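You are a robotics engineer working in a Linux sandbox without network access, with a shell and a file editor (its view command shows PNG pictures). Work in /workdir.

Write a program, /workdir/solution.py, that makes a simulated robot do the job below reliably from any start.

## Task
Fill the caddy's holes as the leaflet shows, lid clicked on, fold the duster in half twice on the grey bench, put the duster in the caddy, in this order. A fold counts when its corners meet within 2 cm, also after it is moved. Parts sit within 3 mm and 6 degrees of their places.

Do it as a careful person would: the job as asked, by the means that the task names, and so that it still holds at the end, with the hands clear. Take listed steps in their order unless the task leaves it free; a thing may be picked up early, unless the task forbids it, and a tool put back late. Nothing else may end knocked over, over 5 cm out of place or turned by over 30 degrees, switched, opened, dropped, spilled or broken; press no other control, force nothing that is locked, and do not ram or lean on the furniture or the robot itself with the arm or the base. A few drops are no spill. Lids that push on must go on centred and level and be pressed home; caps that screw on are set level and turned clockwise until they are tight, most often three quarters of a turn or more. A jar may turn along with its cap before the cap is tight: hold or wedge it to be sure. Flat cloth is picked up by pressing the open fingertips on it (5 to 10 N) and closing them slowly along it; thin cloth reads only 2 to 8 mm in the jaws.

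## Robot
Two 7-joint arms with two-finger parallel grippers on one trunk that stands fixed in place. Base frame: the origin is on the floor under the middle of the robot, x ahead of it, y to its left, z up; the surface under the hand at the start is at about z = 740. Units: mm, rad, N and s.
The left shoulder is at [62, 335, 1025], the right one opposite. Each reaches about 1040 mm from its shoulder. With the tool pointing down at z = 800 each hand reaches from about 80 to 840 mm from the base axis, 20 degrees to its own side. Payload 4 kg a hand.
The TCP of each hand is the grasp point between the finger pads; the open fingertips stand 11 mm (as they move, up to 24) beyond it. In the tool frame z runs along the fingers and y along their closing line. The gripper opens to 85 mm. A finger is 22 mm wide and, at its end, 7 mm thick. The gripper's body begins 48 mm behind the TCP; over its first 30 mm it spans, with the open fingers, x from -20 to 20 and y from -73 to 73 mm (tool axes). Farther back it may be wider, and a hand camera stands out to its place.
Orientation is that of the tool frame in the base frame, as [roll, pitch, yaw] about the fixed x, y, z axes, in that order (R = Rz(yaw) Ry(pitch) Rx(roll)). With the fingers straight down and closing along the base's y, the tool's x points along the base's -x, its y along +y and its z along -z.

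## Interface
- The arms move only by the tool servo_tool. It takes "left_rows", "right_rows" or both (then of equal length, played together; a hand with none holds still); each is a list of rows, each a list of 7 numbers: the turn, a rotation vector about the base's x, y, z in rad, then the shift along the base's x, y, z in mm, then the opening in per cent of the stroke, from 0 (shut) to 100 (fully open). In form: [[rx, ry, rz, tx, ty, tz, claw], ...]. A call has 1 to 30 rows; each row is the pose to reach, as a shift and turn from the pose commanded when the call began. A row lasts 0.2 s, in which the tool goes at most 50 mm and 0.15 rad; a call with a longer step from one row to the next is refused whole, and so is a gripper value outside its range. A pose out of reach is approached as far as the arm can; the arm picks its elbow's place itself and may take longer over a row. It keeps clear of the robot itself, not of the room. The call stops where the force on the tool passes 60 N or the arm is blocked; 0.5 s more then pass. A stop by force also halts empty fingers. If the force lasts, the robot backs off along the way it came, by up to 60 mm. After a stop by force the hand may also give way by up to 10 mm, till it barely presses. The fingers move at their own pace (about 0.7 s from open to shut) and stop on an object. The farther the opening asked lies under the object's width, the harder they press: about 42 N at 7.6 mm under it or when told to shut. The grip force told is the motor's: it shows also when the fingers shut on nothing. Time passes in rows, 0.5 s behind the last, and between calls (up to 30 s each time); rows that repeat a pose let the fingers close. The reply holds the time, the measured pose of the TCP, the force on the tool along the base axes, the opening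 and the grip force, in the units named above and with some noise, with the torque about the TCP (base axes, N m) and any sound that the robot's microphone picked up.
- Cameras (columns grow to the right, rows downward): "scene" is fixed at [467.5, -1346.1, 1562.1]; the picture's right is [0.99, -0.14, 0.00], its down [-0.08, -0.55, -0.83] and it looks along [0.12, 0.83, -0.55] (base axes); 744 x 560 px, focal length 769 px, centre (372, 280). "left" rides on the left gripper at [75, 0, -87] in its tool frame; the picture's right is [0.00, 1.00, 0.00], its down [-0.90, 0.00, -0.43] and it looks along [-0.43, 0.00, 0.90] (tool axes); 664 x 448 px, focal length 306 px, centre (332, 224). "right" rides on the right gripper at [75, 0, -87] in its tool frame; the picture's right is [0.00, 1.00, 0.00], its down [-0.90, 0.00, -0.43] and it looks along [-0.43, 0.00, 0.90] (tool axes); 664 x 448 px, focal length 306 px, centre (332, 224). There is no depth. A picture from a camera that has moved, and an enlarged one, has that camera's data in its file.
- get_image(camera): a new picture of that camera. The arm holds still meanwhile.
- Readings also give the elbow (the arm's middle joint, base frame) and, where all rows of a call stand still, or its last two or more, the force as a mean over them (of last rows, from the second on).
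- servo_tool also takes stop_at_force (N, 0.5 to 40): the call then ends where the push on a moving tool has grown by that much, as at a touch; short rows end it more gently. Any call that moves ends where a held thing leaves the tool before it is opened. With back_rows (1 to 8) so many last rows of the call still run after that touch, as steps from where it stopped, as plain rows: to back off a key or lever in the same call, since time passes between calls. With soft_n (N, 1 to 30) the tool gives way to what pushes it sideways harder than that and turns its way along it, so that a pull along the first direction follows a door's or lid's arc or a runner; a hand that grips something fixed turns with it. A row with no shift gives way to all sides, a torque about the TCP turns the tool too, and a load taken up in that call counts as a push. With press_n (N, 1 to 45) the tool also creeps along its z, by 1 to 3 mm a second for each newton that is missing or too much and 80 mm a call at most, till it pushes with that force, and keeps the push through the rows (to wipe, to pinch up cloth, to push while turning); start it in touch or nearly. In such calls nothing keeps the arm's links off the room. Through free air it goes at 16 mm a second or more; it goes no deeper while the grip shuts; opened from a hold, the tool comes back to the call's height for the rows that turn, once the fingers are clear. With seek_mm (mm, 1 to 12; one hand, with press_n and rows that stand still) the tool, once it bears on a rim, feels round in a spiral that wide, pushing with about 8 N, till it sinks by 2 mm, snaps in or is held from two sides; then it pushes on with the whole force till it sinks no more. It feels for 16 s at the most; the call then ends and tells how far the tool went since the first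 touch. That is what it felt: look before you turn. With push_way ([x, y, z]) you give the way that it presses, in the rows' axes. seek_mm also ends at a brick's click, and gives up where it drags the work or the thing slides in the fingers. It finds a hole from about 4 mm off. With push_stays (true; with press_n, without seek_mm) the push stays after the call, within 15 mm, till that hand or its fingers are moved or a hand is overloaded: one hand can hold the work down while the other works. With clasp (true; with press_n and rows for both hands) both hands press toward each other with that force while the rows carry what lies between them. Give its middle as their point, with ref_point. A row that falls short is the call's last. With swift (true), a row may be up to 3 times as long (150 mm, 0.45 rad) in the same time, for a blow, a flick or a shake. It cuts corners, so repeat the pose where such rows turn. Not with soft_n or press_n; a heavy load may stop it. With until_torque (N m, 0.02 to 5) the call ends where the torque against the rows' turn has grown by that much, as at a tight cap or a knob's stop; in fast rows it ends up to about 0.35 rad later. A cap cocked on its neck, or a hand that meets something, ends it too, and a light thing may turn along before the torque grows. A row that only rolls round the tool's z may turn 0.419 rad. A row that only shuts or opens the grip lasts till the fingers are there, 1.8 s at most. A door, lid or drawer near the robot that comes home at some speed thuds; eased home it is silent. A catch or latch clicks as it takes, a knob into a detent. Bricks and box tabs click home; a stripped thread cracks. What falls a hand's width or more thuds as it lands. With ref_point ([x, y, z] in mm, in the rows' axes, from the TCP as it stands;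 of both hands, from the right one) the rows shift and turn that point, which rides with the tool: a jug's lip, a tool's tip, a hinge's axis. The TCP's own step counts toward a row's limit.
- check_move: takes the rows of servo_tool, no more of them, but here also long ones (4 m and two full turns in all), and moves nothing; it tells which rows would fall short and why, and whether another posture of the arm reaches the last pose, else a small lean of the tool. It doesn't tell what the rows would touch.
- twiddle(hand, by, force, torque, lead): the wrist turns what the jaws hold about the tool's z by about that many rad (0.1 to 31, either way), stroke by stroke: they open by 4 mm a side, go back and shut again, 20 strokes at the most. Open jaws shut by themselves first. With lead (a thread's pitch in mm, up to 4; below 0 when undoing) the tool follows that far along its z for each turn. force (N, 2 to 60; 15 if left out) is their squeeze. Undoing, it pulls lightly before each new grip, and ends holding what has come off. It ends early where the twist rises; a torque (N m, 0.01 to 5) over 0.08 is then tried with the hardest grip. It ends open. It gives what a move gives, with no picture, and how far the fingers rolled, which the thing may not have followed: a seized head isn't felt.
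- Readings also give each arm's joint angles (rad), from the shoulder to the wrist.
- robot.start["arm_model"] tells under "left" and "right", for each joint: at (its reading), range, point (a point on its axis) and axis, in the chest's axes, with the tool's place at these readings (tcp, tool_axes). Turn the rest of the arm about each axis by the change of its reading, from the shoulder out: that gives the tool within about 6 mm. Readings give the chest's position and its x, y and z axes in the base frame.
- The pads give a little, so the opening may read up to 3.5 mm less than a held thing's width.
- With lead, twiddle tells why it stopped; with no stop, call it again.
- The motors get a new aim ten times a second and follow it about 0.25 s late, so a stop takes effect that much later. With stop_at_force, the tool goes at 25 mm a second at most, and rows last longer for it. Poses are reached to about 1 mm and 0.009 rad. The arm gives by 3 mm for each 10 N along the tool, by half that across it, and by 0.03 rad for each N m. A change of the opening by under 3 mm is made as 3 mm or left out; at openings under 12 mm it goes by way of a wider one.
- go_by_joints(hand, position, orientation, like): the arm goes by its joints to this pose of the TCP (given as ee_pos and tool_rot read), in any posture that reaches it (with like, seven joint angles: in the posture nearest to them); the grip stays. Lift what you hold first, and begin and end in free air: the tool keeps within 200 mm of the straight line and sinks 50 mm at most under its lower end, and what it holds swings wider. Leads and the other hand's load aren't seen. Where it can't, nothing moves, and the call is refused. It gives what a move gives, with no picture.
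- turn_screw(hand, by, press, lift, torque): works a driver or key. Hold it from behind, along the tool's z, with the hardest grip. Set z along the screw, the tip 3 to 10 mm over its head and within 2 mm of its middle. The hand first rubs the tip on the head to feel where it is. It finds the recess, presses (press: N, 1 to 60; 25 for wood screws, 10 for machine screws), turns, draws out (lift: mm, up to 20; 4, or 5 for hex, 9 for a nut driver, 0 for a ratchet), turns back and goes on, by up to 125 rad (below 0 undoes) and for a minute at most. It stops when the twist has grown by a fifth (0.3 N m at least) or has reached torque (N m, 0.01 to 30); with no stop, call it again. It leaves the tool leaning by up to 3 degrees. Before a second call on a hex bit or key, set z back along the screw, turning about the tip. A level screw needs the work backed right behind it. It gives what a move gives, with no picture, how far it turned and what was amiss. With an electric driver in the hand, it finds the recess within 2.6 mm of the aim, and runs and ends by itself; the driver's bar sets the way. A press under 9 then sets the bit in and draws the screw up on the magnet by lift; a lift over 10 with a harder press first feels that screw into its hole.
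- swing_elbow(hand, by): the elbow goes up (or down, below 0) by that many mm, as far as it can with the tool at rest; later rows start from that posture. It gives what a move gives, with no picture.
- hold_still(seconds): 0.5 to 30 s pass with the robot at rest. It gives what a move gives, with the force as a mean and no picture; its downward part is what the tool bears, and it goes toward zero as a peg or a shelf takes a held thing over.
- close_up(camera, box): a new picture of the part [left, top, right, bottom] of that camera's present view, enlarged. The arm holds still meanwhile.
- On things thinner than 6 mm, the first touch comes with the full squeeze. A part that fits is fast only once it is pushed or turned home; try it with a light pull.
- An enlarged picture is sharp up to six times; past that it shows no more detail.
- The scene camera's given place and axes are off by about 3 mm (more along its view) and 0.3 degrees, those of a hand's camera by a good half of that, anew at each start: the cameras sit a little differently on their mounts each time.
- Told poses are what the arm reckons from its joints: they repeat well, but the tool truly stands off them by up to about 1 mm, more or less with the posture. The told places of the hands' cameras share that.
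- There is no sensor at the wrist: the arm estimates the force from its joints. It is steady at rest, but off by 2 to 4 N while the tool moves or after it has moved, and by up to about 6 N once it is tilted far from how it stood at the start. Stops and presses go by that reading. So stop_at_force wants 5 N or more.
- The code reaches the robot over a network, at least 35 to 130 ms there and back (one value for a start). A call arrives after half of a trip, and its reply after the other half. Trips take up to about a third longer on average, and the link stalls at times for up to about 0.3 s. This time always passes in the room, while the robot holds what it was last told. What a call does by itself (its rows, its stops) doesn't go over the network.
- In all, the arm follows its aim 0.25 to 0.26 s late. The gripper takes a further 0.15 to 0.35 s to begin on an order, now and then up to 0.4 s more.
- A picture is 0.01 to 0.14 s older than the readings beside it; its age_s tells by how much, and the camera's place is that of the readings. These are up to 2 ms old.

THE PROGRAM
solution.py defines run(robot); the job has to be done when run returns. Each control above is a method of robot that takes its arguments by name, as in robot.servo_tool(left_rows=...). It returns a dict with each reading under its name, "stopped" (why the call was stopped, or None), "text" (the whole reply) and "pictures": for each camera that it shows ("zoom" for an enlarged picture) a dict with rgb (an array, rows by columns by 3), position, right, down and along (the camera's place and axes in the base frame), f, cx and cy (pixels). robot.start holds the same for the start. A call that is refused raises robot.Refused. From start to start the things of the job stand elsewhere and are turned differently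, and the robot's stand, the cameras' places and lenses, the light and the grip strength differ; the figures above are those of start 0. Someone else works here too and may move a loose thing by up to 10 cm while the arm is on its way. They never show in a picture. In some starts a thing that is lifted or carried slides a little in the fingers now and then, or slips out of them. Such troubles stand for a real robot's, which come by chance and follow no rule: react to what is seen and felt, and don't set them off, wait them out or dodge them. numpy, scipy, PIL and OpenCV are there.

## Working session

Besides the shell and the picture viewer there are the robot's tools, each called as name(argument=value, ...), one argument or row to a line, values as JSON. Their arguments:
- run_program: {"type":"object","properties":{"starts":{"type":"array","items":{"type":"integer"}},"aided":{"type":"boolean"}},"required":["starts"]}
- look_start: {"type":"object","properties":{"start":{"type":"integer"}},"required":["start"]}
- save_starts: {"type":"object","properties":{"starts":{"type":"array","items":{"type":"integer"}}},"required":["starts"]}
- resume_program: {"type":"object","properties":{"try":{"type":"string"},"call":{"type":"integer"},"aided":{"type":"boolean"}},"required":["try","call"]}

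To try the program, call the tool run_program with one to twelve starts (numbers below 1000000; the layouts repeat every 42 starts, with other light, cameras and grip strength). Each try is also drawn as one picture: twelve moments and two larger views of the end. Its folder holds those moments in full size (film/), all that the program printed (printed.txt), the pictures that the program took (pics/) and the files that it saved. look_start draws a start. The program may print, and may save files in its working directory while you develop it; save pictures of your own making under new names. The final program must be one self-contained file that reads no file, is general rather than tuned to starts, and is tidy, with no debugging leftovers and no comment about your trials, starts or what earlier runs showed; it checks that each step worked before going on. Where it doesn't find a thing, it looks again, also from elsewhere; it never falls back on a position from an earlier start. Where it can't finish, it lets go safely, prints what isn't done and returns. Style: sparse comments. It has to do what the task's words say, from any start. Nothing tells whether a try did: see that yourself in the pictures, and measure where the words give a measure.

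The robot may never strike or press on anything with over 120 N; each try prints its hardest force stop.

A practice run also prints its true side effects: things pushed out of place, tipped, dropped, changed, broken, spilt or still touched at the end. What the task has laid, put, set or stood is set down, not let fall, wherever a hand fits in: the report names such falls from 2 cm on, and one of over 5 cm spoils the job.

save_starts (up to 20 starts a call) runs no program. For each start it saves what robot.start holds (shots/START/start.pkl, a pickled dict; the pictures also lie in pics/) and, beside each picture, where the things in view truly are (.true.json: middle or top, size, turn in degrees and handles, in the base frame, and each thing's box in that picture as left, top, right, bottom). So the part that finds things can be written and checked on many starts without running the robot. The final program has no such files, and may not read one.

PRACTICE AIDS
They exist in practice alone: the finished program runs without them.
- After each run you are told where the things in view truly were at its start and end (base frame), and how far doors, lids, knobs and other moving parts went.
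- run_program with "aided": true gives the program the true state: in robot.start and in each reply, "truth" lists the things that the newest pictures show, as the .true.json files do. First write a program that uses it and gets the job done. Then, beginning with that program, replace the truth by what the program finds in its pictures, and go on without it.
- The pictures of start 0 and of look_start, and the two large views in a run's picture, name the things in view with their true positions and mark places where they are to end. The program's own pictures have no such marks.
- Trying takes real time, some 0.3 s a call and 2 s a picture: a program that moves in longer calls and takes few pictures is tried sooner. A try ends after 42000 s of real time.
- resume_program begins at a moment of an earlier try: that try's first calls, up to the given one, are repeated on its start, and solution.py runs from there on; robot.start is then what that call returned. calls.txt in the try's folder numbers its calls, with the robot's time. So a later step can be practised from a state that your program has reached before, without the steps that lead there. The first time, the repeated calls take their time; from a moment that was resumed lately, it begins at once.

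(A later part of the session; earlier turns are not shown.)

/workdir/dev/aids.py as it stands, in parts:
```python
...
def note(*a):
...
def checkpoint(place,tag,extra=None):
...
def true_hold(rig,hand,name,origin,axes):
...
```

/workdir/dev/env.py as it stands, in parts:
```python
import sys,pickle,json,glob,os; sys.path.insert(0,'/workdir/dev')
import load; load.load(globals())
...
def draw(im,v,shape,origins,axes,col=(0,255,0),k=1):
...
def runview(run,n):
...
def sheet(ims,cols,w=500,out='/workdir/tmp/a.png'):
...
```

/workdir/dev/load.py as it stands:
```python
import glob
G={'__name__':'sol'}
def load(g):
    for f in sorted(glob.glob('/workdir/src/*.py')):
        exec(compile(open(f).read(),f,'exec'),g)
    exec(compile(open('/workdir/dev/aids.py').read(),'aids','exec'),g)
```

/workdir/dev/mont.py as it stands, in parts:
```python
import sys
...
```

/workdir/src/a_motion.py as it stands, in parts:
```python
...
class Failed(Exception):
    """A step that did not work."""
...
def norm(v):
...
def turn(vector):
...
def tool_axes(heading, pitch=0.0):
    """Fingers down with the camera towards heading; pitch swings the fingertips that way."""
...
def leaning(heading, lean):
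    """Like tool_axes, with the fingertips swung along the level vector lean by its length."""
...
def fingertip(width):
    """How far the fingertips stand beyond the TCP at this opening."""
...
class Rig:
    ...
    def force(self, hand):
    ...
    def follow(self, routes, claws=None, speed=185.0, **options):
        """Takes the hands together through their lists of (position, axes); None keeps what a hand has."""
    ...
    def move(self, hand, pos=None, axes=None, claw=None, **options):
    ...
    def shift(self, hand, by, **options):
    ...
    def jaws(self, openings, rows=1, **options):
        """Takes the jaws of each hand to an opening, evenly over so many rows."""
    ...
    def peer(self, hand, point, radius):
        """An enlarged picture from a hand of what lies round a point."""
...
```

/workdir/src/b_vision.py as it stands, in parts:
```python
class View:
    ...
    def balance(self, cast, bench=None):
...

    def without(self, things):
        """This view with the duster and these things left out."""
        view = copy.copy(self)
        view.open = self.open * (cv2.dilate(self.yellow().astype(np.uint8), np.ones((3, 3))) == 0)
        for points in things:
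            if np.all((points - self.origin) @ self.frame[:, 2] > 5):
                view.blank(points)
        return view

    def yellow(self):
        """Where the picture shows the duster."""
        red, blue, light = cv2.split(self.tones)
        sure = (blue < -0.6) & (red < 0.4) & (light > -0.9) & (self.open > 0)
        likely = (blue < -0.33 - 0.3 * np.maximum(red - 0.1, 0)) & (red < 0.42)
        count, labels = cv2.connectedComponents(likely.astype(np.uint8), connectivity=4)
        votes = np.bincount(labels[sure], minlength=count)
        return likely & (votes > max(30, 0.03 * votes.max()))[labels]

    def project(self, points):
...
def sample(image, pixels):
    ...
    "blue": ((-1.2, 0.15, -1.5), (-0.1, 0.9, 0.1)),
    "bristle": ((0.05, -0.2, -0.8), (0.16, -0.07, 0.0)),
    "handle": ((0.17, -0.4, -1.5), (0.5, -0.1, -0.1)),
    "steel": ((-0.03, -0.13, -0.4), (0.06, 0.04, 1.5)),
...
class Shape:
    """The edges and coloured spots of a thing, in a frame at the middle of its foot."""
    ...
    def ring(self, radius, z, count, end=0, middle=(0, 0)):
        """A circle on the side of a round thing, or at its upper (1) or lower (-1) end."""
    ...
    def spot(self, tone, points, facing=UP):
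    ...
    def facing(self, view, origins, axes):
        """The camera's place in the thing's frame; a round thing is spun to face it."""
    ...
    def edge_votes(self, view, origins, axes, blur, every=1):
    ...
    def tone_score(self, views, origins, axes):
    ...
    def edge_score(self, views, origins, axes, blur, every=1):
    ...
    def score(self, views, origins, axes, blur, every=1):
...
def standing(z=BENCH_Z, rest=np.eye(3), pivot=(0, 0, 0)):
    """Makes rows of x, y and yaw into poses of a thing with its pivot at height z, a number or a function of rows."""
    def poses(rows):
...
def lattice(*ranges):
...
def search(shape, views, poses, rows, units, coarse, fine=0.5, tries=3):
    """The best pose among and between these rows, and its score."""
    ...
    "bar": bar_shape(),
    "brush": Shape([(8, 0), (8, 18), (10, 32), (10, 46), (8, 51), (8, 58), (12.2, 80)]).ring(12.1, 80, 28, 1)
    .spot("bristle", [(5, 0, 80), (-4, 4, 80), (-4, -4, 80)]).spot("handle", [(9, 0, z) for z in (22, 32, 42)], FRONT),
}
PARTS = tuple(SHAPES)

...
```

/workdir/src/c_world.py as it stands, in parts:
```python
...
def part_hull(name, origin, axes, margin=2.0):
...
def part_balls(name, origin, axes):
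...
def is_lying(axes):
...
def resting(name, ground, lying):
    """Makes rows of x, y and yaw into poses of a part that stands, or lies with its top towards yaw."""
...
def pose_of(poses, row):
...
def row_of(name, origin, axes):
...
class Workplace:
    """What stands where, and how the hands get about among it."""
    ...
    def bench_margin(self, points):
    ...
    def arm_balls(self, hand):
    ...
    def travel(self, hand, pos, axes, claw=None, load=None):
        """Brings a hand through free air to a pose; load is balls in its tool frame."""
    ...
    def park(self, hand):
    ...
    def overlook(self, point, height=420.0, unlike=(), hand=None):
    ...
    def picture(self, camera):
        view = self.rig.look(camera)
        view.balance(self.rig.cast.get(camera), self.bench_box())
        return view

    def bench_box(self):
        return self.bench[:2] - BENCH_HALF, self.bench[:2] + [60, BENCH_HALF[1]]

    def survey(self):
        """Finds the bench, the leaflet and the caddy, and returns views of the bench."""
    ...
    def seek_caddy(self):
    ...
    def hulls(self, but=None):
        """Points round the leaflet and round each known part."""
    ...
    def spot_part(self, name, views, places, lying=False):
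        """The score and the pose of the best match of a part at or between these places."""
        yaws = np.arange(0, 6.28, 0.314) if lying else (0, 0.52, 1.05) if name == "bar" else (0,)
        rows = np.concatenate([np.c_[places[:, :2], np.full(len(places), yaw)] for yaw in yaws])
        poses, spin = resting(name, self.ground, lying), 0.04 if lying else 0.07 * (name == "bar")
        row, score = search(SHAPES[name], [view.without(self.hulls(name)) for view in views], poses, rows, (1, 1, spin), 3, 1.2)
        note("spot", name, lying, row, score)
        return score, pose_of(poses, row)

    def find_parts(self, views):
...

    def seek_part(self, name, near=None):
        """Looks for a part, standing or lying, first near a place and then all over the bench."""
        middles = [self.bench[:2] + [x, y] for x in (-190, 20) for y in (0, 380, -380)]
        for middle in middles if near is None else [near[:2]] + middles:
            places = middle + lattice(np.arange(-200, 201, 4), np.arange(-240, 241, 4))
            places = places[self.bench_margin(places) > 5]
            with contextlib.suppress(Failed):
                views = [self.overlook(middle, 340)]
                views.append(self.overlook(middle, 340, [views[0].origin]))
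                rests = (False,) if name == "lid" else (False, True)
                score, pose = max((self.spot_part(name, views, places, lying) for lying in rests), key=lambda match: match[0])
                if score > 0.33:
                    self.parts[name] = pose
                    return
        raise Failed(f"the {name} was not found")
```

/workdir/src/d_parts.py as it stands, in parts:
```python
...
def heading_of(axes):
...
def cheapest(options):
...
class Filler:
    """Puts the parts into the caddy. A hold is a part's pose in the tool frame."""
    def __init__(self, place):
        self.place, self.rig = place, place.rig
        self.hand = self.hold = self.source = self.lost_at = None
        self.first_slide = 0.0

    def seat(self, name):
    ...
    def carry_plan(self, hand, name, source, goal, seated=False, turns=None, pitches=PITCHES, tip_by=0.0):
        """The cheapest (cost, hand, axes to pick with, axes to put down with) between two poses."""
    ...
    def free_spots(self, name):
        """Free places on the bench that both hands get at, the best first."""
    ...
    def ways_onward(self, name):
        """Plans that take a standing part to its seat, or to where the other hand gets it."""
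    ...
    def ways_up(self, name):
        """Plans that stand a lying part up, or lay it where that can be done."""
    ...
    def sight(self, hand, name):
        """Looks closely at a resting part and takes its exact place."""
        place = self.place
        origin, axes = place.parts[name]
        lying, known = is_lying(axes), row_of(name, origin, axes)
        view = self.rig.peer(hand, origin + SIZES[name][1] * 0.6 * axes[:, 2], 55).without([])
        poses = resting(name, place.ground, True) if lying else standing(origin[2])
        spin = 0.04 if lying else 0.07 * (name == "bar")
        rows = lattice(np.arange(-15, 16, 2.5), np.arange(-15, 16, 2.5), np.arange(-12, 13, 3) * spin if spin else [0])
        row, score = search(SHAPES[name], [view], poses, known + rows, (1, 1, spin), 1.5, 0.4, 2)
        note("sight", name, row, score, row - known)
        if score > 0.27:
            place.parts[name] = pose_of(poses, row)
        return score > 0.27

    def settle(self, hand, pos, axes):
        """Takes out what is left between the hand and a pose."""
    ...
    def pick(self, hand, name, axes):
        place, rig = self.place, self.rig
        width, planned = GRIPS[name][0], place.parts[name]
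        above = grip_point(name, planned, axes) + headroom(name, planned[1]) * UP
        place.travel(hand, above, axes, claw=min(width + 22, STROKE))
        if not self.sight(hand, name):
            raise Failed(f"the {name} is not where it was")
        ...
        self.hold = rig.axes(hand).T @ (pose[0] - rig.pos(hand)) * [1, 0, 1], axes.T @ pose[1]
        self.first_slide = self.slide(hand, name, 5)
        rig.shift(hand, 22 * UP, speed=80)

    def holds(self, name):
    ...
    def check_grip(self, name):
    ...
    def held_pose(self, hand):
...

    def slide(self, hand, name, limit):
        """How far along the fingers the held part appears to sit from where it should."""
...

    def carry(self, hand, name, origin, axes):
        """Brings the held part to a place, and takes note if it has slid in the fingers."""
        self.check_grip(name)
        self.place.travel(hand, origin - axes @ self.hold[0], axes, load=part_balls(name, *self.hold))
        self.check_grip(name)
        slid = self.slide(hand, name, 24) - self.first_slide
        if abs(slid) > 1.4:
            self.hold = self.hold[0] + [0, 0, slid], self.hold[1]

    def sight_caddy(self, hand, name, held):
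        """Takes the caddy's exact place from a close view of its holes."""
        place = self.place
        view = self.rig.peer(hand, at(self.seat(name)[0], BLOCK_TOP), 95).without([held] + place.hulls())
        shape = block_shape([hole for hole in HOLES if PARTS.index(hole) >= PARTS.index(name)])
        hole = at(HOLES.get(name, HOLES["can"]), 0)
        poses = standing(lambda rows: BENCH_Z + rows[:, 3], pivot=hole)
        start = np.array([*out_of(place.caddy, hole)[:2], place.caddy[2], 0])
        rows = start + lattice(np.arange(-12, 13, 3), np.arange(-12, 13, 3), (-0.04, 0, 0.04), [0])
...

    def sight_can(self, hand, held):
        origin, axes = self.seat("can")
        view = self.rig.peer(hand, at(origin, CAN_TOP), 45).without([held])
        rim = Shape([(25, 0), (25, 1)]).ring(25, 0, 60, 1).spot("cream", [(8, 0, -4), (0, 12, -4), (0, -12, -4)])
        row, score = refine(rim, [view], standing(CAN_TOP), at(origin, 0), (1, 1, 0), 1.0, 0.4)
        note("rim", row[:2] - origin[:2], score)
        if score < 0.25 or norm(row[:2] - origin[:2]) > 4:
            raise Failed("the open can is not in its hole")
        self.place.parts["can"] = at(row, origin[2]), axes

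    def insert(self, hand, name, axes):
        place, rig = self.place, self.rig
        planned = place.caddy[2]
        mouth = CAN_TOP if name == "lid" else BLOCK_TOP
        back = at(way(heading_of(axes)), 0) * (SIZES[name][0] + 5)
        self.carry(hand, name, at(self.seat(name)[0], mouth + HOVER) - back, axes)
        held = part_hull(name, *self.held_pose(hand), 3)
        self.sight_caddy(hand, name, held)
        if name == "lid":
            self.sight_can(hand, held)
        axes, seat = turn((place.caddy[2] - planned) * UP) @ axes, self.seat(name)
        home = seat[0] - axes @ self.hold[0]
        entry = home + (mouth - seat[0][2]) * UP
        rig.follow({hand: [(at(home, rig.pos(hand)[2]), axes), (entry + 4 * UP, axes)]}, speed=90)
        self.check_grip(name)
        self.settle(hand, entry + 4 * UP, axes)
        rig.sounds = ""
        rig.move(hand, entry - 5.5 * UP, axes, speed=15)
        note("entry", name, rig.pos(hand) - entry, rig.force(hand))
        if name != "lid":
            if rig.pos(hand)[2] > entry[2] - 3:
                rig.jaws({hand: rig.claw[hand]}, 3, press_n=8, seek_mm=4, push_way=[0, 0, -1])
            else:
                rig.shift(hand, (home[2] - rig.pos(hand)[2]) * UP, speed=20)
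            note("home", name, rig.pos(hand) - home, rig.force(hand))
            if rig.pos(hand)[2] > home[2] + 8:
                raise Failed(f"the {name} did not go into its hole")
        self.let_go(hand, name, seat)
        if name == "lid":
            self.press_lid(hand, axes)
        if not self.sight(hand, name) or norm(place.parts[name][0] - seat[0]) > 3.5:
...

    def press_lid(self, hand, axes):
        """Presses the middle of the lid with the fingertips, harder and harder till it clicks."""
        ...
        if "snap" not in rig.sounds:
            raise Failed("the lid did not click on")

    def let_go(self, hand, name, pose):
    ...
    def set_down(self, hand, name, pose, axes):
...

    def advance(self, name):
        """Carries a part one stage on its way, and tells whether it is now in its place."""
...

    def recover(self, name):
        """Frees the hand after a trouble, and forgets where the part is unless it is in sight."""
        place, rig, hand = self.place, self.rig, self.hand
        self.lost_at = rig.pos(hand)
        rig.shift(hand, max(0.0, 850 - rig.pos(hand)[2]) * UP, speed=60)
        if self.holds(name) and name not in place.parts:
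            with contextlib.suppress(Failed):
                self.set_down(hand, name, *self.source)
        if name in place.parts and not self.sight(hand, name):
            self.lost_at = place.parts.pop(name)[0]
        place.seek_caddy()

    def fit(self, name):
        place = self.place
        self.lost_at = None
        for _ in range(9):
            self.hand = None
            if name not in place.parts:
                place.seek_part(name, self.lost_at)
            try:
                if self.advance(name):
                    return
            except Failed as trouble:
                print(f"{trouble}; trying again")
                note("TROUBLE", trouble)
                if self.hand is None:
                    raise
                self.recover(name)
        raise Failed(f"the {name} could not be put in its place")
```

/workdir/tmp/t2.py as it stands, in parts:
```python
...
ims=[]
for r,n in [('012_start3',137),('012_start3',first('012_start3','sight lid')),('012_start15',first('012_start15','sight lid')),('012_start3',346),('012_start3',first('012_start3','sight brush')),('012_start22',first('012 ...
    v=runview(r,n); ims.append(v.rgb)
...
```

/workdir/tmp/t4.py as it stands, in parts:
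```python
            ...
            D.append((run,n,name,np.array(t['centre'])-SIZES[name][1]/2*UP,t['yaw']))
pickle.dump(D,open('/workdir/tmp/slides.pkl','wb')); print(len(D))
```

View /workdir/tmp/a.png

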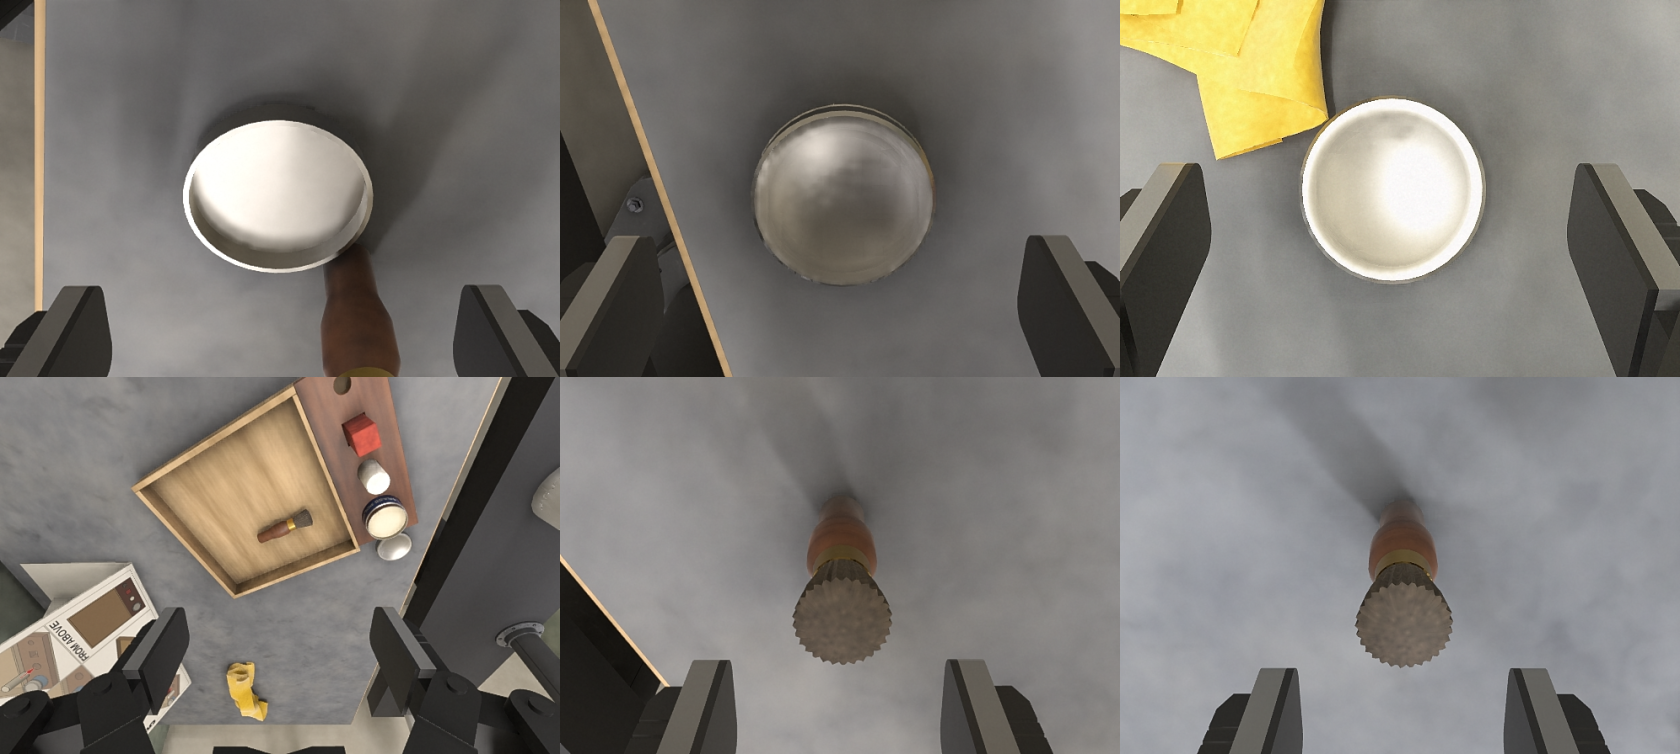

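```bash
cd /workdir && cat > dev/ed.py <<'E'
def sub(f,a,b,n=1):
    import glob
    if len(f)==1: f=glob.glob('/workdir/src/%s_*.py'%f)[0]
    s=open(f).read(); assert a in s,(f,a); open(f,'w').write(s.replace(a,b,n))
def between(f,a,b,new):
    import glob
    if len(f)==1: f=glob.glob('/workdir/src/%s_*.py'%f)[0]
    s=open(f).read(); i=s.index(a); j=s.index(b,i) if b else len(s); open(f,'w').write(s[:i]+new+s[j:])
E
python3 - <<'E'
import sys; sys.path.insert(0,'/workdir/dev')
from ed import *
sub('b','''(12.2, 80)]).ring(12.1, 80, 28, 1)
    .spot("bristle", [(5, 0, 80), (-4, 4, 80), (-4, -4, 80)]).spot("handle", [(9, 0, z) for z in (22, 32, 42)], FRONT),''',
'''(12.2, 80)]).ring(12.1, 80, 28, 1)
    .ring(7.3, 0.6, 14, -1).ring(8.3, 50, 12).spot("bristle", [(5, 0, 80), (-4, 4, 80), (-4, -4, 80)])
    .spot("handle", [(9, 0, 26), (10, 0, 40)], FRONT).spot("brass", [(8, y, 54) for y in (-3, 0, 3)], FRONT)
    .spot("bristle", [(9.5, 0, 66), (11, 0, 74)], FRONT),''')
sub('b','''    "bristle": ((0.05, -0.2, -0.8), (0.16, -0.07, 0.0)),''','''    "bristle": ((0.05, -0.24, -1.4), (0.16, -0.07, 0.0)),
    "brass": ((0.1, -0.9, -1.2), (0.3, -0.4, 0.4)),''')
sub('b','''    "handle": ((0.17, -0.4, -1.5), (0.5, -0.1, -0.1)),''','''    "handle": ((0.19, -0.4, -1.5), (0.5, -0.1, -0.1)),''')
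sub('b','''        return likely & (votes > max(30, 0.03 * votes.max()))[labels]''','''        return likely & (votes > max(30, 0.03 * votes.max()))[labels]''')
sub('b','''    def without(self, things):
        """This view with the duster and these things left out."""
        view = copy.copy(self)
        view.open = self.open * (cv2.dilate(self.yellow().astype(np.uint8), np.ones((3, 3))) == 0)
''','''    def without(self, things, heap=()):
        """This view with these things left out, and the yellow that reaches these places on the bench."""
        view = copy.copy(self)
        if len(heap):
            labels = cv2.connectedComponents(cv2.dilate(self.yellow().astype(np.uint8), np.ones((3, 3))))[1]
            pixels = self.project(np.c_[heap, np.full(len(heap), BENCH_Z + 14)])
            columns, rows = pixels[np.all((pixels > 0) & (pixels < self.size - 1), 1)].astype(int).T
            view.open = self.open * ~(np.isin(labels, labels[rows, columns]) & (labels > 0))
''')
sub('c','view.without(self.hulls(name))','view.without(self.hulls(name), self.heap)')
sub('d','55).without([])','55).without([], place.heap)')
E
cat > tmp/t5.py <<'E'
import sys,re; sys.path.insert(0,'/workdir/dev')
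from env import *
D=pickle.load(open('/workdir/tmp/slides.pkl','rb'))
res={}
for run,n,name,o,yaw in D:
    v=runview(run,n); pos,ax=v.hand[:2]; own=turn(math.radians(yaw)*UP)
    slides=np.arange(-24,24,0.25); origins=o+np.outer(slides,ax[:,2]); A=np.tile(own,(len(slides),1,1))
    sh=SHAPES[name]
    a=sh.edge_score([v],origins,A,0.7); b=sh.edge_votes(v,origins,A,0.7)[0]; c=sh.score([v],origins,A,0.7)
    r=copy.copy(sh); r.profile=sh.profile[:0]
    if name=='bar': r.edges=sh.edges[abs(sh.edges[:,1,2])<0.5]
    d=r.edge_votes(v,origins,A,0.7)[0]
    res.setdefault(name,[]).append([slides[np.argmax(x)] for x in (a,b,c,d)])
for k,r in res.items():
    r=np.array(r); print(k,len(r),'median',np.median(r,0),'max',abs(r).max(0),'n>3',(abs(r)>3).sum(0))
run='012_start3'; vs=[runview(run,n) for n in (344,346)]
class R: start=vs[-1].state
p=Workplace(Rig(R)); p.bench=np.array([573,-79,0]); p.leaflet=np.array([798.6,2.8,-1.57]); p.caddy=np.array([450,-321,5.18])
for v in vs: v.balance(v.cast,p.bench_box())
pl=np.array([420,-300])+lattice(np.arange(-200,201,4),np.arange(-240,241,4)); pl=pl[p.bench_margin(pl)>5]
p.spot_part('brush',vs,pl,True); p.spot_part('brush',vs,pl,False); p.spot_part('brush',vs,pl[np.hypot(*(pl-[450,-282]).T)>70],True)
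print([t['centre'] for t in vs[-1].state['truth'] if t['name']==TN['brush']])
E
python3 tmp/t5.py; grep -h "slide" runs/012_*/notes.txt | awk '{print}' | python3 -c "
import sys,re
for l in sys.stdin:
    m=re.search(r'TRUE\(tool\) \[(.*)\]',l)
    if m and max(abs(float(x)) for x in m[1].split())>2.6: print(l.strip())"
```

```text
can 23 median [0.2 1.  0.5 0.5] max [5.8 9.2 5.8 6.8] n>3 [4 7 7 5]
lid 30 median [0.  0.  0.  0.2] max [3.5 4.2 3.5 4.5] n>3 [2 2 2 3]
stick 19 median [-0.8 -0.5 -1.  -0.8] max [ 3.2  3.2 13.   3.2] n>3 [1 2 3 1]
bar 22 median [-0.2 -0.2 -0.2 -0.2] max [2.2 2.2 2.2 2.2] n>3 [0 0 0 0]
brush 23 median [-10.2  -0.5  -0.5   1. ] max [12.  15.8  2.2 16.2] n>3 [15  9  0 12]
spot brush True [ 217.8 -480.8    2. ] 0.51
spot brush False [ 425.2 -441.2    0. ] 0.17
spot brush True [ 217.8 -480.8    2. ] 0.51
[[450.0, -282.0, 757.0]]
[79 t138] slide lid -8.25 0.57 TRUE(tool) [-0.7  0.3 -7.1] tilt 2 pitch 0.2
[119 t208] slide lid -4.50 0.64 TRUE(tool) [ 0.2 -0.  -4.7] tilt 0 pitch 0.2
[139 t244] slide lid -5.00 0.64 TRUE(tool) [ 0.1  0.5 -5.5] tilt 0 pitch 0.2
[159 t280] slide lid -5.25 0.61 TRUE(tool) [-1.  -0.  -4.4] tilt 0 pitch 0.2
[35 t63] slide lid -0.25 0.84 TRUE(tool) [ 0.8 -3.1 -0. ] tilt 0 pitch 0.6
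[43 t77] slide lid -1.25 0.81 TRUE(tool) [ 1.2 -3.  -0.5] tilt 2 pitch 0.6
[56 t98] slide lid 0.50 0.84 TRUE(tool) [ 1.2 -2.9  0.2] tilt 0 pitch 0.6
[63 t113] slide lid 0.25 0.82 TRUE(tool) [ 1.3 -3.   1.6] tilt 0 pitch 0.6
[76 t134] slide lid 1.25 0.84 TRUE(tool) [ 1.9 -2.9  0.7] tilt 0 pitch 0.6
[83 t148] slide lid 1.00 0.82 TRUE(tool) [ 2.1 -3.1  1.4] tilt 0 pitch 0.6
[116 t200] slide lid 0.00 0.84 TRUE(tool) [ 1.2 -2.9  0.2] tilt 0 pitch 0.6
[132 t225] slide lid 1.00 0.79 TRUE(tool) [ 0.5 -2.8 -0.3] tilt 0 pitch 0.6
[153 t255] slide lid 0.75 0.79 TRUE(tool) [ 1.2 -2.9  0.2] tilt 0 pitch 0.6
[177 t290] slide lid -3.00 0.67 TRUE(tool) [-2.8 -0.3 -1.5] tilt 2 pitch 0.6
[133 t243] slide brush -1.25 0.54 TRUE(tool) [ 0.3 -0.5  8. ] tilt 0 pitch 0.0
[157 t283] slide brush -1.25 0.52 TRUE(tool) [0.5 0.5 9.3] tilt 0 pitch -0.0
[21 t32] slide can 3.00 0.64 TRUE(tool) [0.3 0.5 3.1] tilt 1 pitch 0.0
[125 t221] slide brush -2.25 0.54 TRUE(tool) [-0.1  0.4  8.5] tilt 0 pitch -0.0
[79 t142] slide lid 3.00 0.62 TRUE(tool) [-1.   0.2  3. ] tilt 1 pitch 0.2
[108 t200] slide lid 2.25 0.54 TRUE(tool) [-3.1 -0.3  5.4] tilt 7 pitch 0.2
[112 t207] slide lid -1.00 0.52 TRUE(tool) [-2.7  0.4  3.6] tilt 6 pitch 0.2
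[175 t311] slide lid -5.00 0.64 TRUE(tool) [ 1.9  0.5 -6.8] tilt 180 pitch 0.2
[178 t313] slide lid -6.25 0.60 TRUE(tool) [ 1.3  0.1 -6.6] tilt 180 pitch 0.2
[209 t357] slide lid -3.25 0.60 TRUE(tool) [ 3.9 -0.5 -7.4] tilt 180 pitch 0.2
[212 t359] slide lid -3.75 0.59 TRUE(tool) [ 4.2  0.4 -7. ] tilt 180 pitch 0.2
[243 t404] slide lid -3.25 0.57 TRUE(tool) [ 3.9  0.4 -6.4] tilt 180 pitch 0.2
[246 t406] slide lid -4.50 0.54 TRUE(tool) [ 4.6  0.  -7.2] tilt 179 pitch 0.2
[324 t521] slide brush -1.50 0.49 TRUE(tool) [-0.3  0.2  8.6] tilt 0 pitch -0.0
```

```bash
cd /workdir && cat > tmp/t6.py <<'E'
import sys,re; sys.path.insert(0,'/workdir/dev')
from env import *
run='012_start3'; vs=[runview(run,n) for n in (344,346)]
class R: start=vs[-1].state
p=Workplace(Rig(R)); p.bench=np.array([573,-79,0]); p.leaflet=np.array([798.6,2.8,-1.57]); p.caddy=np.array([450,-321,5.18])
for v in vs: v.balance(v.cast,p.bench_box())
sh=SHAPES['brush']; poses=resting('brush',p.ground,True)
rows=lattice(np.arange(435,465,2),np.arange(-297,-267,2),np.arange(0,6.28,.1))
e=sh.edge_score(vs,*poses(rows),1.2); row=rows[e.argmax()]; print(row,e.max(),sh.tone_score(vs,*poses(row[None])))
ims=[]
for r in (row,np.array([217.8,-480.8,2.0])):
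  for v in vs:
    o,a=poses(r[None]); eye,ax=sh.facing(v,o,a)
    print([x.round(2).tolist() for x in sample(v.tones,v.project(o[0]+sh.spots[3:,0]@ax[0].T)).astype(float)])
    im=cv2.resize(v.rgb,None,fx=4,fy=4,interpolation=cv2.INTER_CUBIC); draw(im,v,sh,o,a,k=4)
    c=v.project(at(r,755))*4; ims.append(cv2.getRectSubPix(im,(400,400),tuple(map(float,c))))
sheet(ims,4,400)
E
python3 tmp/t6.py
```

```text
[ 449.  -281.     3.6] 0.5131333203334008 [0.9]
[[0.32, -0.22, -0.29], [0.23, -0.13, -0.1], [0.18, -0.62, 0.25], [0.02, -0.2, 0.62], [0.17, -0.53, 0.17], [0.11, -0.16, -0.4], [0.11, -0.14, -0.43]]
[[0.36, -0.28, -0.42], [0.26, -0.15, -0.19], [0.25, -0.75, -0.04], [0.18, -0.62, 0.26], [0.08, -0.48, 0.47], [0.12, -0.15, -0.36], [0.11, -0.16, -0.36]]
[[0.0, 0.0, 0.0], [0.0, 0.0, 0.0], [0.0, 0.0, 0.0], [0.0, 0.0, 0.0], [0.0, 0.0, 0.0], [0.0, 0.0, 0.0], [0.03, -0.09, -0.05]]
[[0.0, 0.0, 0.0], [0.0, 0.0, 0.0], [0.0, 0.0, 0.0], [0.0, 0.0, 0.0], [0.0, 0.0, 0.0], [0.04, -0.08, -1.39], [0.06, -0.07, -1.38]]
```

View /workdir/tmp/a.png

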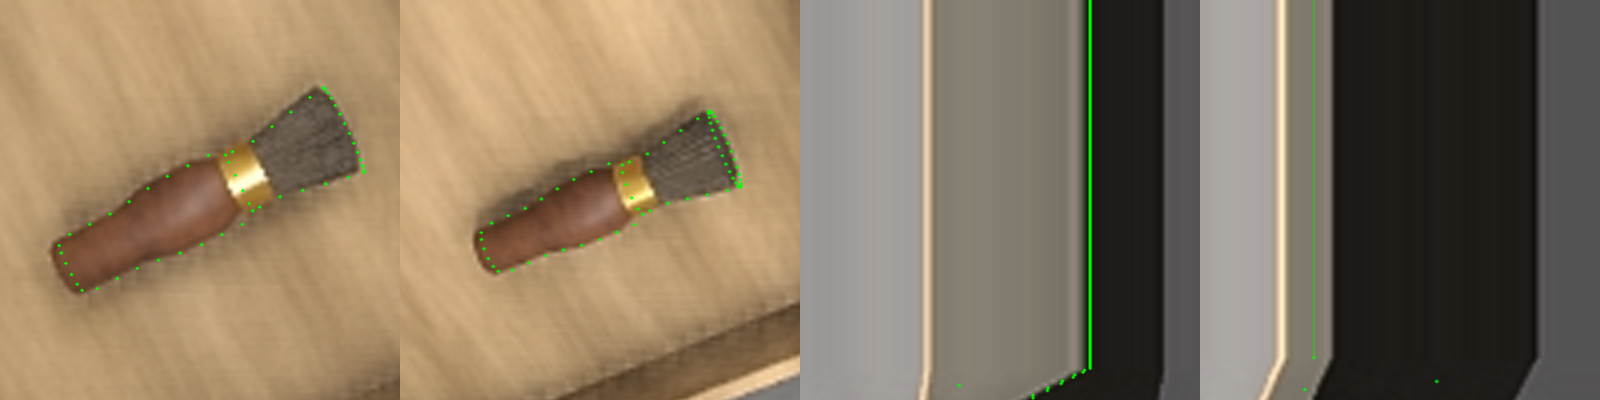

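```bash
cd /workdir && grep -h -A1 "\] grip" runs/012_*/notes.txt | grep slide | awk '{a[$4]=a[$4]" "$5} END{for(k in a)print k,a[k]}' | cut -c1-200
python3 - <<'E'
import sys; sys.path.insert(0,'/workdir/dev')
from ed import *
sub('d','''        self.first_slide = 0.0
''','''        self.upside_down = False
''')
sub('d','''        self.first_slide = self.slide(hand, name, 5)
''','')
between('d','    def slide(self','    def sight_caddy','''    def carry(self, hand, name, origin, axes):
        """Brings the held part to a place, and sees how far it has slid along the fingers."""
        rig, shape = self.rig, SHAPES[name]
        self.check_grip(name)
        self.place.travel(hand, origin - axes @ self.hold[0], axes, load=part_balls(name, *self.hold))
        self.check_grip(name)
        origin, own = self.held_pose(hand)
        view = rig.peer(hand, origin + SIZES[name][1] * 0.6 * own[:, 2], 50)
        slides = np.arange(-20, 24, 0.25)
        judge = shape.score if name == "brush" else shape.edge_score
        scores = judge([view], origin + np.outer(slides, axes[:, 2]), np.tile(own, (len(slides), 1, 1)), 0.7)
        slid = slides[np.argmax(scores - 0.003 * np.abs(slides))]
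        note("slide", name, slid, scores.max(), true_hold(self.rig, hand, name, origin, own))
        if abs(slid) > 2:
            self.hold = self.hold[0] + [0, 0, slid], self.hold[1]

''')
sub('d','''hole = at(HOLES.get(name, HOLES["can"]), 0)''','''hole = at(HOLES[name], 0)''')
sub('d','''[hole for hole in HOLES if PARTS.index(hole) >= PARTS.index(name)]''','''PARTS[PARTS.index(name):]''')
between('d','    def sight_can','    def press_lid','''    def sight_can(self, hand, held):
        origin, axes = self.seat("can")
        view = self.rig.peer(hand, at(origin, CAN_TOP), 55).without([held])
        rim = Shape([(25, 0), (25, 1)]).ring(25, 0, 60, 1).spot("cream", [(8, 0, -4), (0, 12, -4), (0, -12, -4)])
        rows = at(origin, 0) + lattice(np.arange(-12, 13, 2), np.arange(-12, 13, 2), [0])
        row, score = search(rim, [view], standing(CAN_TOP), rows, (1, 1, 0), 1.2, 0.4, 1)
        note("rim", row[:2] - origin[:2], score)
        if score < 0.3:
            raise Failed("the open can is not where it was")
        self.place.parts["can"] = at(row, origin[2]), axes

    def hover_offset(self, name, axes):
        """From its target to where a held part leaves the camera a free view of it."""
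        radius, height = SIZES[name]
        ahead, eye = at(way(heading_of(axes)), 0), axes @ (CAMERA_AT - self.hold[0])
        hidden = max(radius + (radius - eye @ ahead) * (HOVER + z) / (eye[2] - z) for z in (0, height))
        return HOVER * UP - (hidden + radius + 8) * ahead

    def insert(self, hand, name, axes):
        place, rig = self.place, self.rig
        planned = place.caddy[2]
        mouth = CAN_TOP if name == "lid" else BLOCK_TOP
        self.carry(hand, name, at(self.seat(name)[0], mouth) + self.hover_offset(name, axes), axes)
        held = part_hull(name, *self.held_pose(hand), 3)
        if name == "lid":
            self.sight_can(hand, held)
        else:
            self.sight_caddy(hand, name, held)
        axes, seat = turn((place.caddy[2] - planned) * UP) @ axes, self.seat(name)
        home = seat[0] - axes @ self.hold[0]
        entry = home + (mouth - seat[0][2]) * UP
        rig.follow({hand: [(at(home, rig.pos(hand)[2]), axes), (entry + 4 * UP, axes)]}, speed=90)
        self.check_grip(name)
        self.settle(hand, entry + 4 * UP, axes)
        rig.sounds = ""
        rig.move(hand, entry - 6 * UP, axes, speed=15)
        on_rim = rig.pos(hand)[2] > entry[2] - 2.7
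        note("entry", name, rig.pos(hand) - entry, rig.force(hand))
        self.check_grip(name)
        if name == "lid":
            self.let_go(hand, name, seat)
            self.press_lid(hand, axes)
            return
        if on_rim:
            rig.jaws({hand: rig.claw[hand]}, 3, press_n=8, seek_mm=4, push_way=[0, 0, -1])
        else:
            rig.shift(hand, (home[2] - rig.pos(hand)[2]) * UP, speed=20)
        note("home", name, rig.pos(hand) - home, rig.force(hand))
        if rig.pos(hand)[2] > home[2] + 8:
            raise Failed(f"the {name} did not go into its hole")
        self.let_go(hand, name, seat)

''')
sub('d','''            raise Failed("the lid did not click on")''','''            self.upside_down = self.fell
            raise Failed("the lid did not click on")''')
sub('d','self.upside_down = False','self.fell = self.upside_down = False')
between('d','    def advance','    def recover','''    def turn_over(self, giver, name, spot):
        """Passes the held part to the other hand, which takes it by its other end and stands it on the spot."""
        place, rig, taker = self.place, self.rig, OTHER[giver]
        width, height, depth = GRIPS[name]
        pitch = math.asin(self.source[1][2, 0]) + math.pi / 2
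        self.carry(giver, name, at((min(spot[0], 520), 0), 930), tool_axes(-SIDE[giver] * math.pi / 2, pitch))
        axes = leaning(0.0, [0, SIDE[giver] * math.pi / 2])
        foot = fingertip(width) - depth + height
        pos = self.held_pose(giver)[0] - (foot - SIZES[name][1]) * axes[:, 2]
        place.travel(taker, pos - 90 * axes[:, 2], axes, claw=width + 20)
        rig.move(taker, pos, axes, speed=60)
        rig.jaws({taker: width - 10}, 4)
        if abs(rig.width(taker) - width) > 4:
            rig.jaws({taker: STROKE})
            rig.shift(taker, -90 * axes[:, 2])
            raise Failed(f"the {name} could not be passed from hand to hand")
        rig.jaws({giver: width + 20}, 3)
        rig.shift(giver, -90 * rig.axes(giver)[:, 2])
        self.hand, self.hold = taker, (foot * UP, tool_axes(0.0).T)
        self.source, self.upside_down = ((spot, np.eye(3)), tool_axes(0.0)), False
        place.park(giver)
        self.set_down(taker, name, *self.source)

    def advance(self, name):
        """Carries a part one stage on its way, and tells whether it is now in its place."""
        plans = self.ways_up(name) if is_lying(self.place.parts[name][1]) else self.ways_onward(name)
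        cost, hand, pick, put, goal = cheapest(plans + [(math.inf,) * 5])
        note("plan", name, np.array([p[0] for p in plans]), hand, goal is None)
        if cost == math.inf:
            raise Failed(f"no hand can take the {name} to its place")
        self.hand = hand
        self.place.park(OTHER[hand])
        self.pick(hand, name, pick)
        if self.upside_down:
            self.turn_over(hand, name, self.free_spots(name)[0])
        elif goal is not None:
            self.set_down(hand, name, goal, put)
        else:
            self.insert(hand, name, put)
            return True
        return False

''')
between('d','    def recover',None,'''    def recover(self, name):
        """Frees the hand after a trouble, and forgets where the part is unless it is in sight."""
        place, rig, hand = self.place, self.rig, self.hand
        if name not in place.parts:
            self.lost_at = rig.pos(hand)
        rig.shift(hand, max(0.0, 850 - rig.pos(hand)[2]) * UP, speed=60)
        if self.holds(name) and name not in place.parts:
            with contextlib.suppress(Failed):
                self.set_down(hand, name, *self.source)
        self.fell |= name not in place.parts
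        if name in place.parts and not self.sight(hand, name):
            self.forget(name)
        place.seek_caddy()

    def forget(self, name):
        spot = row_of(name, *self.place.parts.pop(name))[:2]
        self.empty.append(spot)
        self.lost_at = spot if self.lost_at is None else self.lost_at

    def fit(self, name):
        self.lost_at, self.empty, self.fell, self.upside_down = None, [], False, False
        for _ in range(10):
            self.hand = None
            if name not in self.place.parts:
                self.place.seek_part(name, self.lost_at, self.empty)
            try:
                if self.advance(name):
                    return
            except Failed as trouble:
                print(f"{trouble}; trying again")
                note("TROUBLE", trouble)
                if self.hand is None:
                    self.forget(name)
                else:
                    self.recover(name)
        raise Failed(f"the {name} could not be put in its place")
''')
sub('d','''        self.fell = self.upside_down = False
''','''        self.fell = self.upside_down = False
        self.empty = []
''')
between('c','    def seek_part',None,'''    def seek_part(self, name, near, empty):
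        """Looks for a part, standing or lying, first near a place and then all over, but not at the empty spots."""
        middles = [self.bench[:2] + [x, y] for x in (-200, 20) for y in (0, 380, -380)]
        for middle in middles if near is None else [near[:2]] + middles:
            with contextlib.suppress(Failed):
                views = [self.overlook(middle, 360)]
                views.append(self.overlook(middle, 360, [views[0].origin]))
                places = at(middle, BENCH_Z + 15) + lattice(np.arange(-220, 221, 4), np.arange(-240, 241, 4), [0])
                pixels = np.array([view.project(places) for view in views])
                inside = np.all((pixels > 35) & (pixels < views[0].size - 35), 2).any(0) & (self.bench_margin(places) > 8)
                for spot in empty:
                    inside &= np.linalg.norm(places[:, :2] - spot, axis=1) > 14
                rests = (False,) if name == "lid" else (False, True)
                score, pose = max((self.spot_part(name, views, places[inside], lying) for lying in rests), key=lambda match: match[0])
                if score > 0.33:
                    self.parts[name] = pose
                    return
        raise Failed(f"the {name} was not found")
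''')
sub('c','''        view.balance(self.rig.cast.get(camera), self.bench_box())
        return view
''','''        view.balance(self.rig.cast.get(camera), self.bench_box())
        corners = lattice(*[(-0.9, 0.9)] * 3)
        balls = np.concatenate([self.arm_balls(hand) for hand in HANDS if hand != camera])
        return view.without([ball[:3] + ball[3] * corners for ball in balls])
''')
E
cat > solution.py <<'E'
import os; os.environ['OPENBLAS_NUM_THREADS']='1'
import sys; sys.path.insert(0,'/workdir/dev')
import load; load.load(globals())
def lay(f,name,yaw,k):
    p=f.place; spot=f.free_spots(name)[k]
    goal=pose_of(resting(name,p.ground,True),at(spot,yaw))
    c,h,put,pick=cheapest([f.carry_plan(h,name,goal,p.parts[name],False,[sw],ps,tb) for h in HANDS for sw,ps,tb in ((math.pi,(0.9,1.05),-math.pi/2),(0.0,(-0.55,-0.7),math.pi/2))])
    if c==math.inf: return print('nolay',name)
    f.hand=h; p.park(OTHER[h]); f.pick(h,name,pick); f.set_down(h,name,goal,put); del p.parts[name]; note('LAID',name)
def run(robot):
    S=int(os.getcwd().split('start')[1].split('_')[0])
    place=Workplace(Rig(robot))
    place.find_parts(place.survey())
    f=Filler(place)
    for i,n in enumerate(PARTS):
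        try:
            if S in (5,21,29):
                try:
                    if n=='lid': f.upside_down=True; f.advance(n); f.upside_down=True; f.advance(n)
                    else: lay(f,n,S+2.0*i,0)
                except Failed as e: print('prep',e); f.recover(n)
            f.fit(n)
        except Failed as e: print('FAILED',e)
    for h in HANDS: place.park(h)
    checkpoint(place,'filled')
E
```

```text
can  0.25 0.75 -1.75 -0.50 -0.25 -0.25 1.50 4.75 0.50 4.75
lid  0.00 0.25 1.25 1.25 1.00 -0.25 0.25 -0.50 1.00 -0.25 0.50 1.25 0.00 0.00 1.00 0.75 -1.25 0.00 -0.25 -0.75 0.75 1.25 -0.25 0.50 1.25 1.00 0.00 0.50 0.50 0.50 0.25 0.25 0.50 1.75 0.75 0.50 0.00 -0.
brush  -3.75 -0.75 -1.50 -1.25 -5.00 -3.00 -2.75 -2.00 -0.50 -2.00 -1.50 -1.00 -0.25
stick  0.25 0.75 0.00 -0.50 2.00 0.00 -0.50 0.00
bar  0.50 -0.75 -0.25 -0.25 -0.25 -0.50 0.25 0.50 0.25 0.75
```

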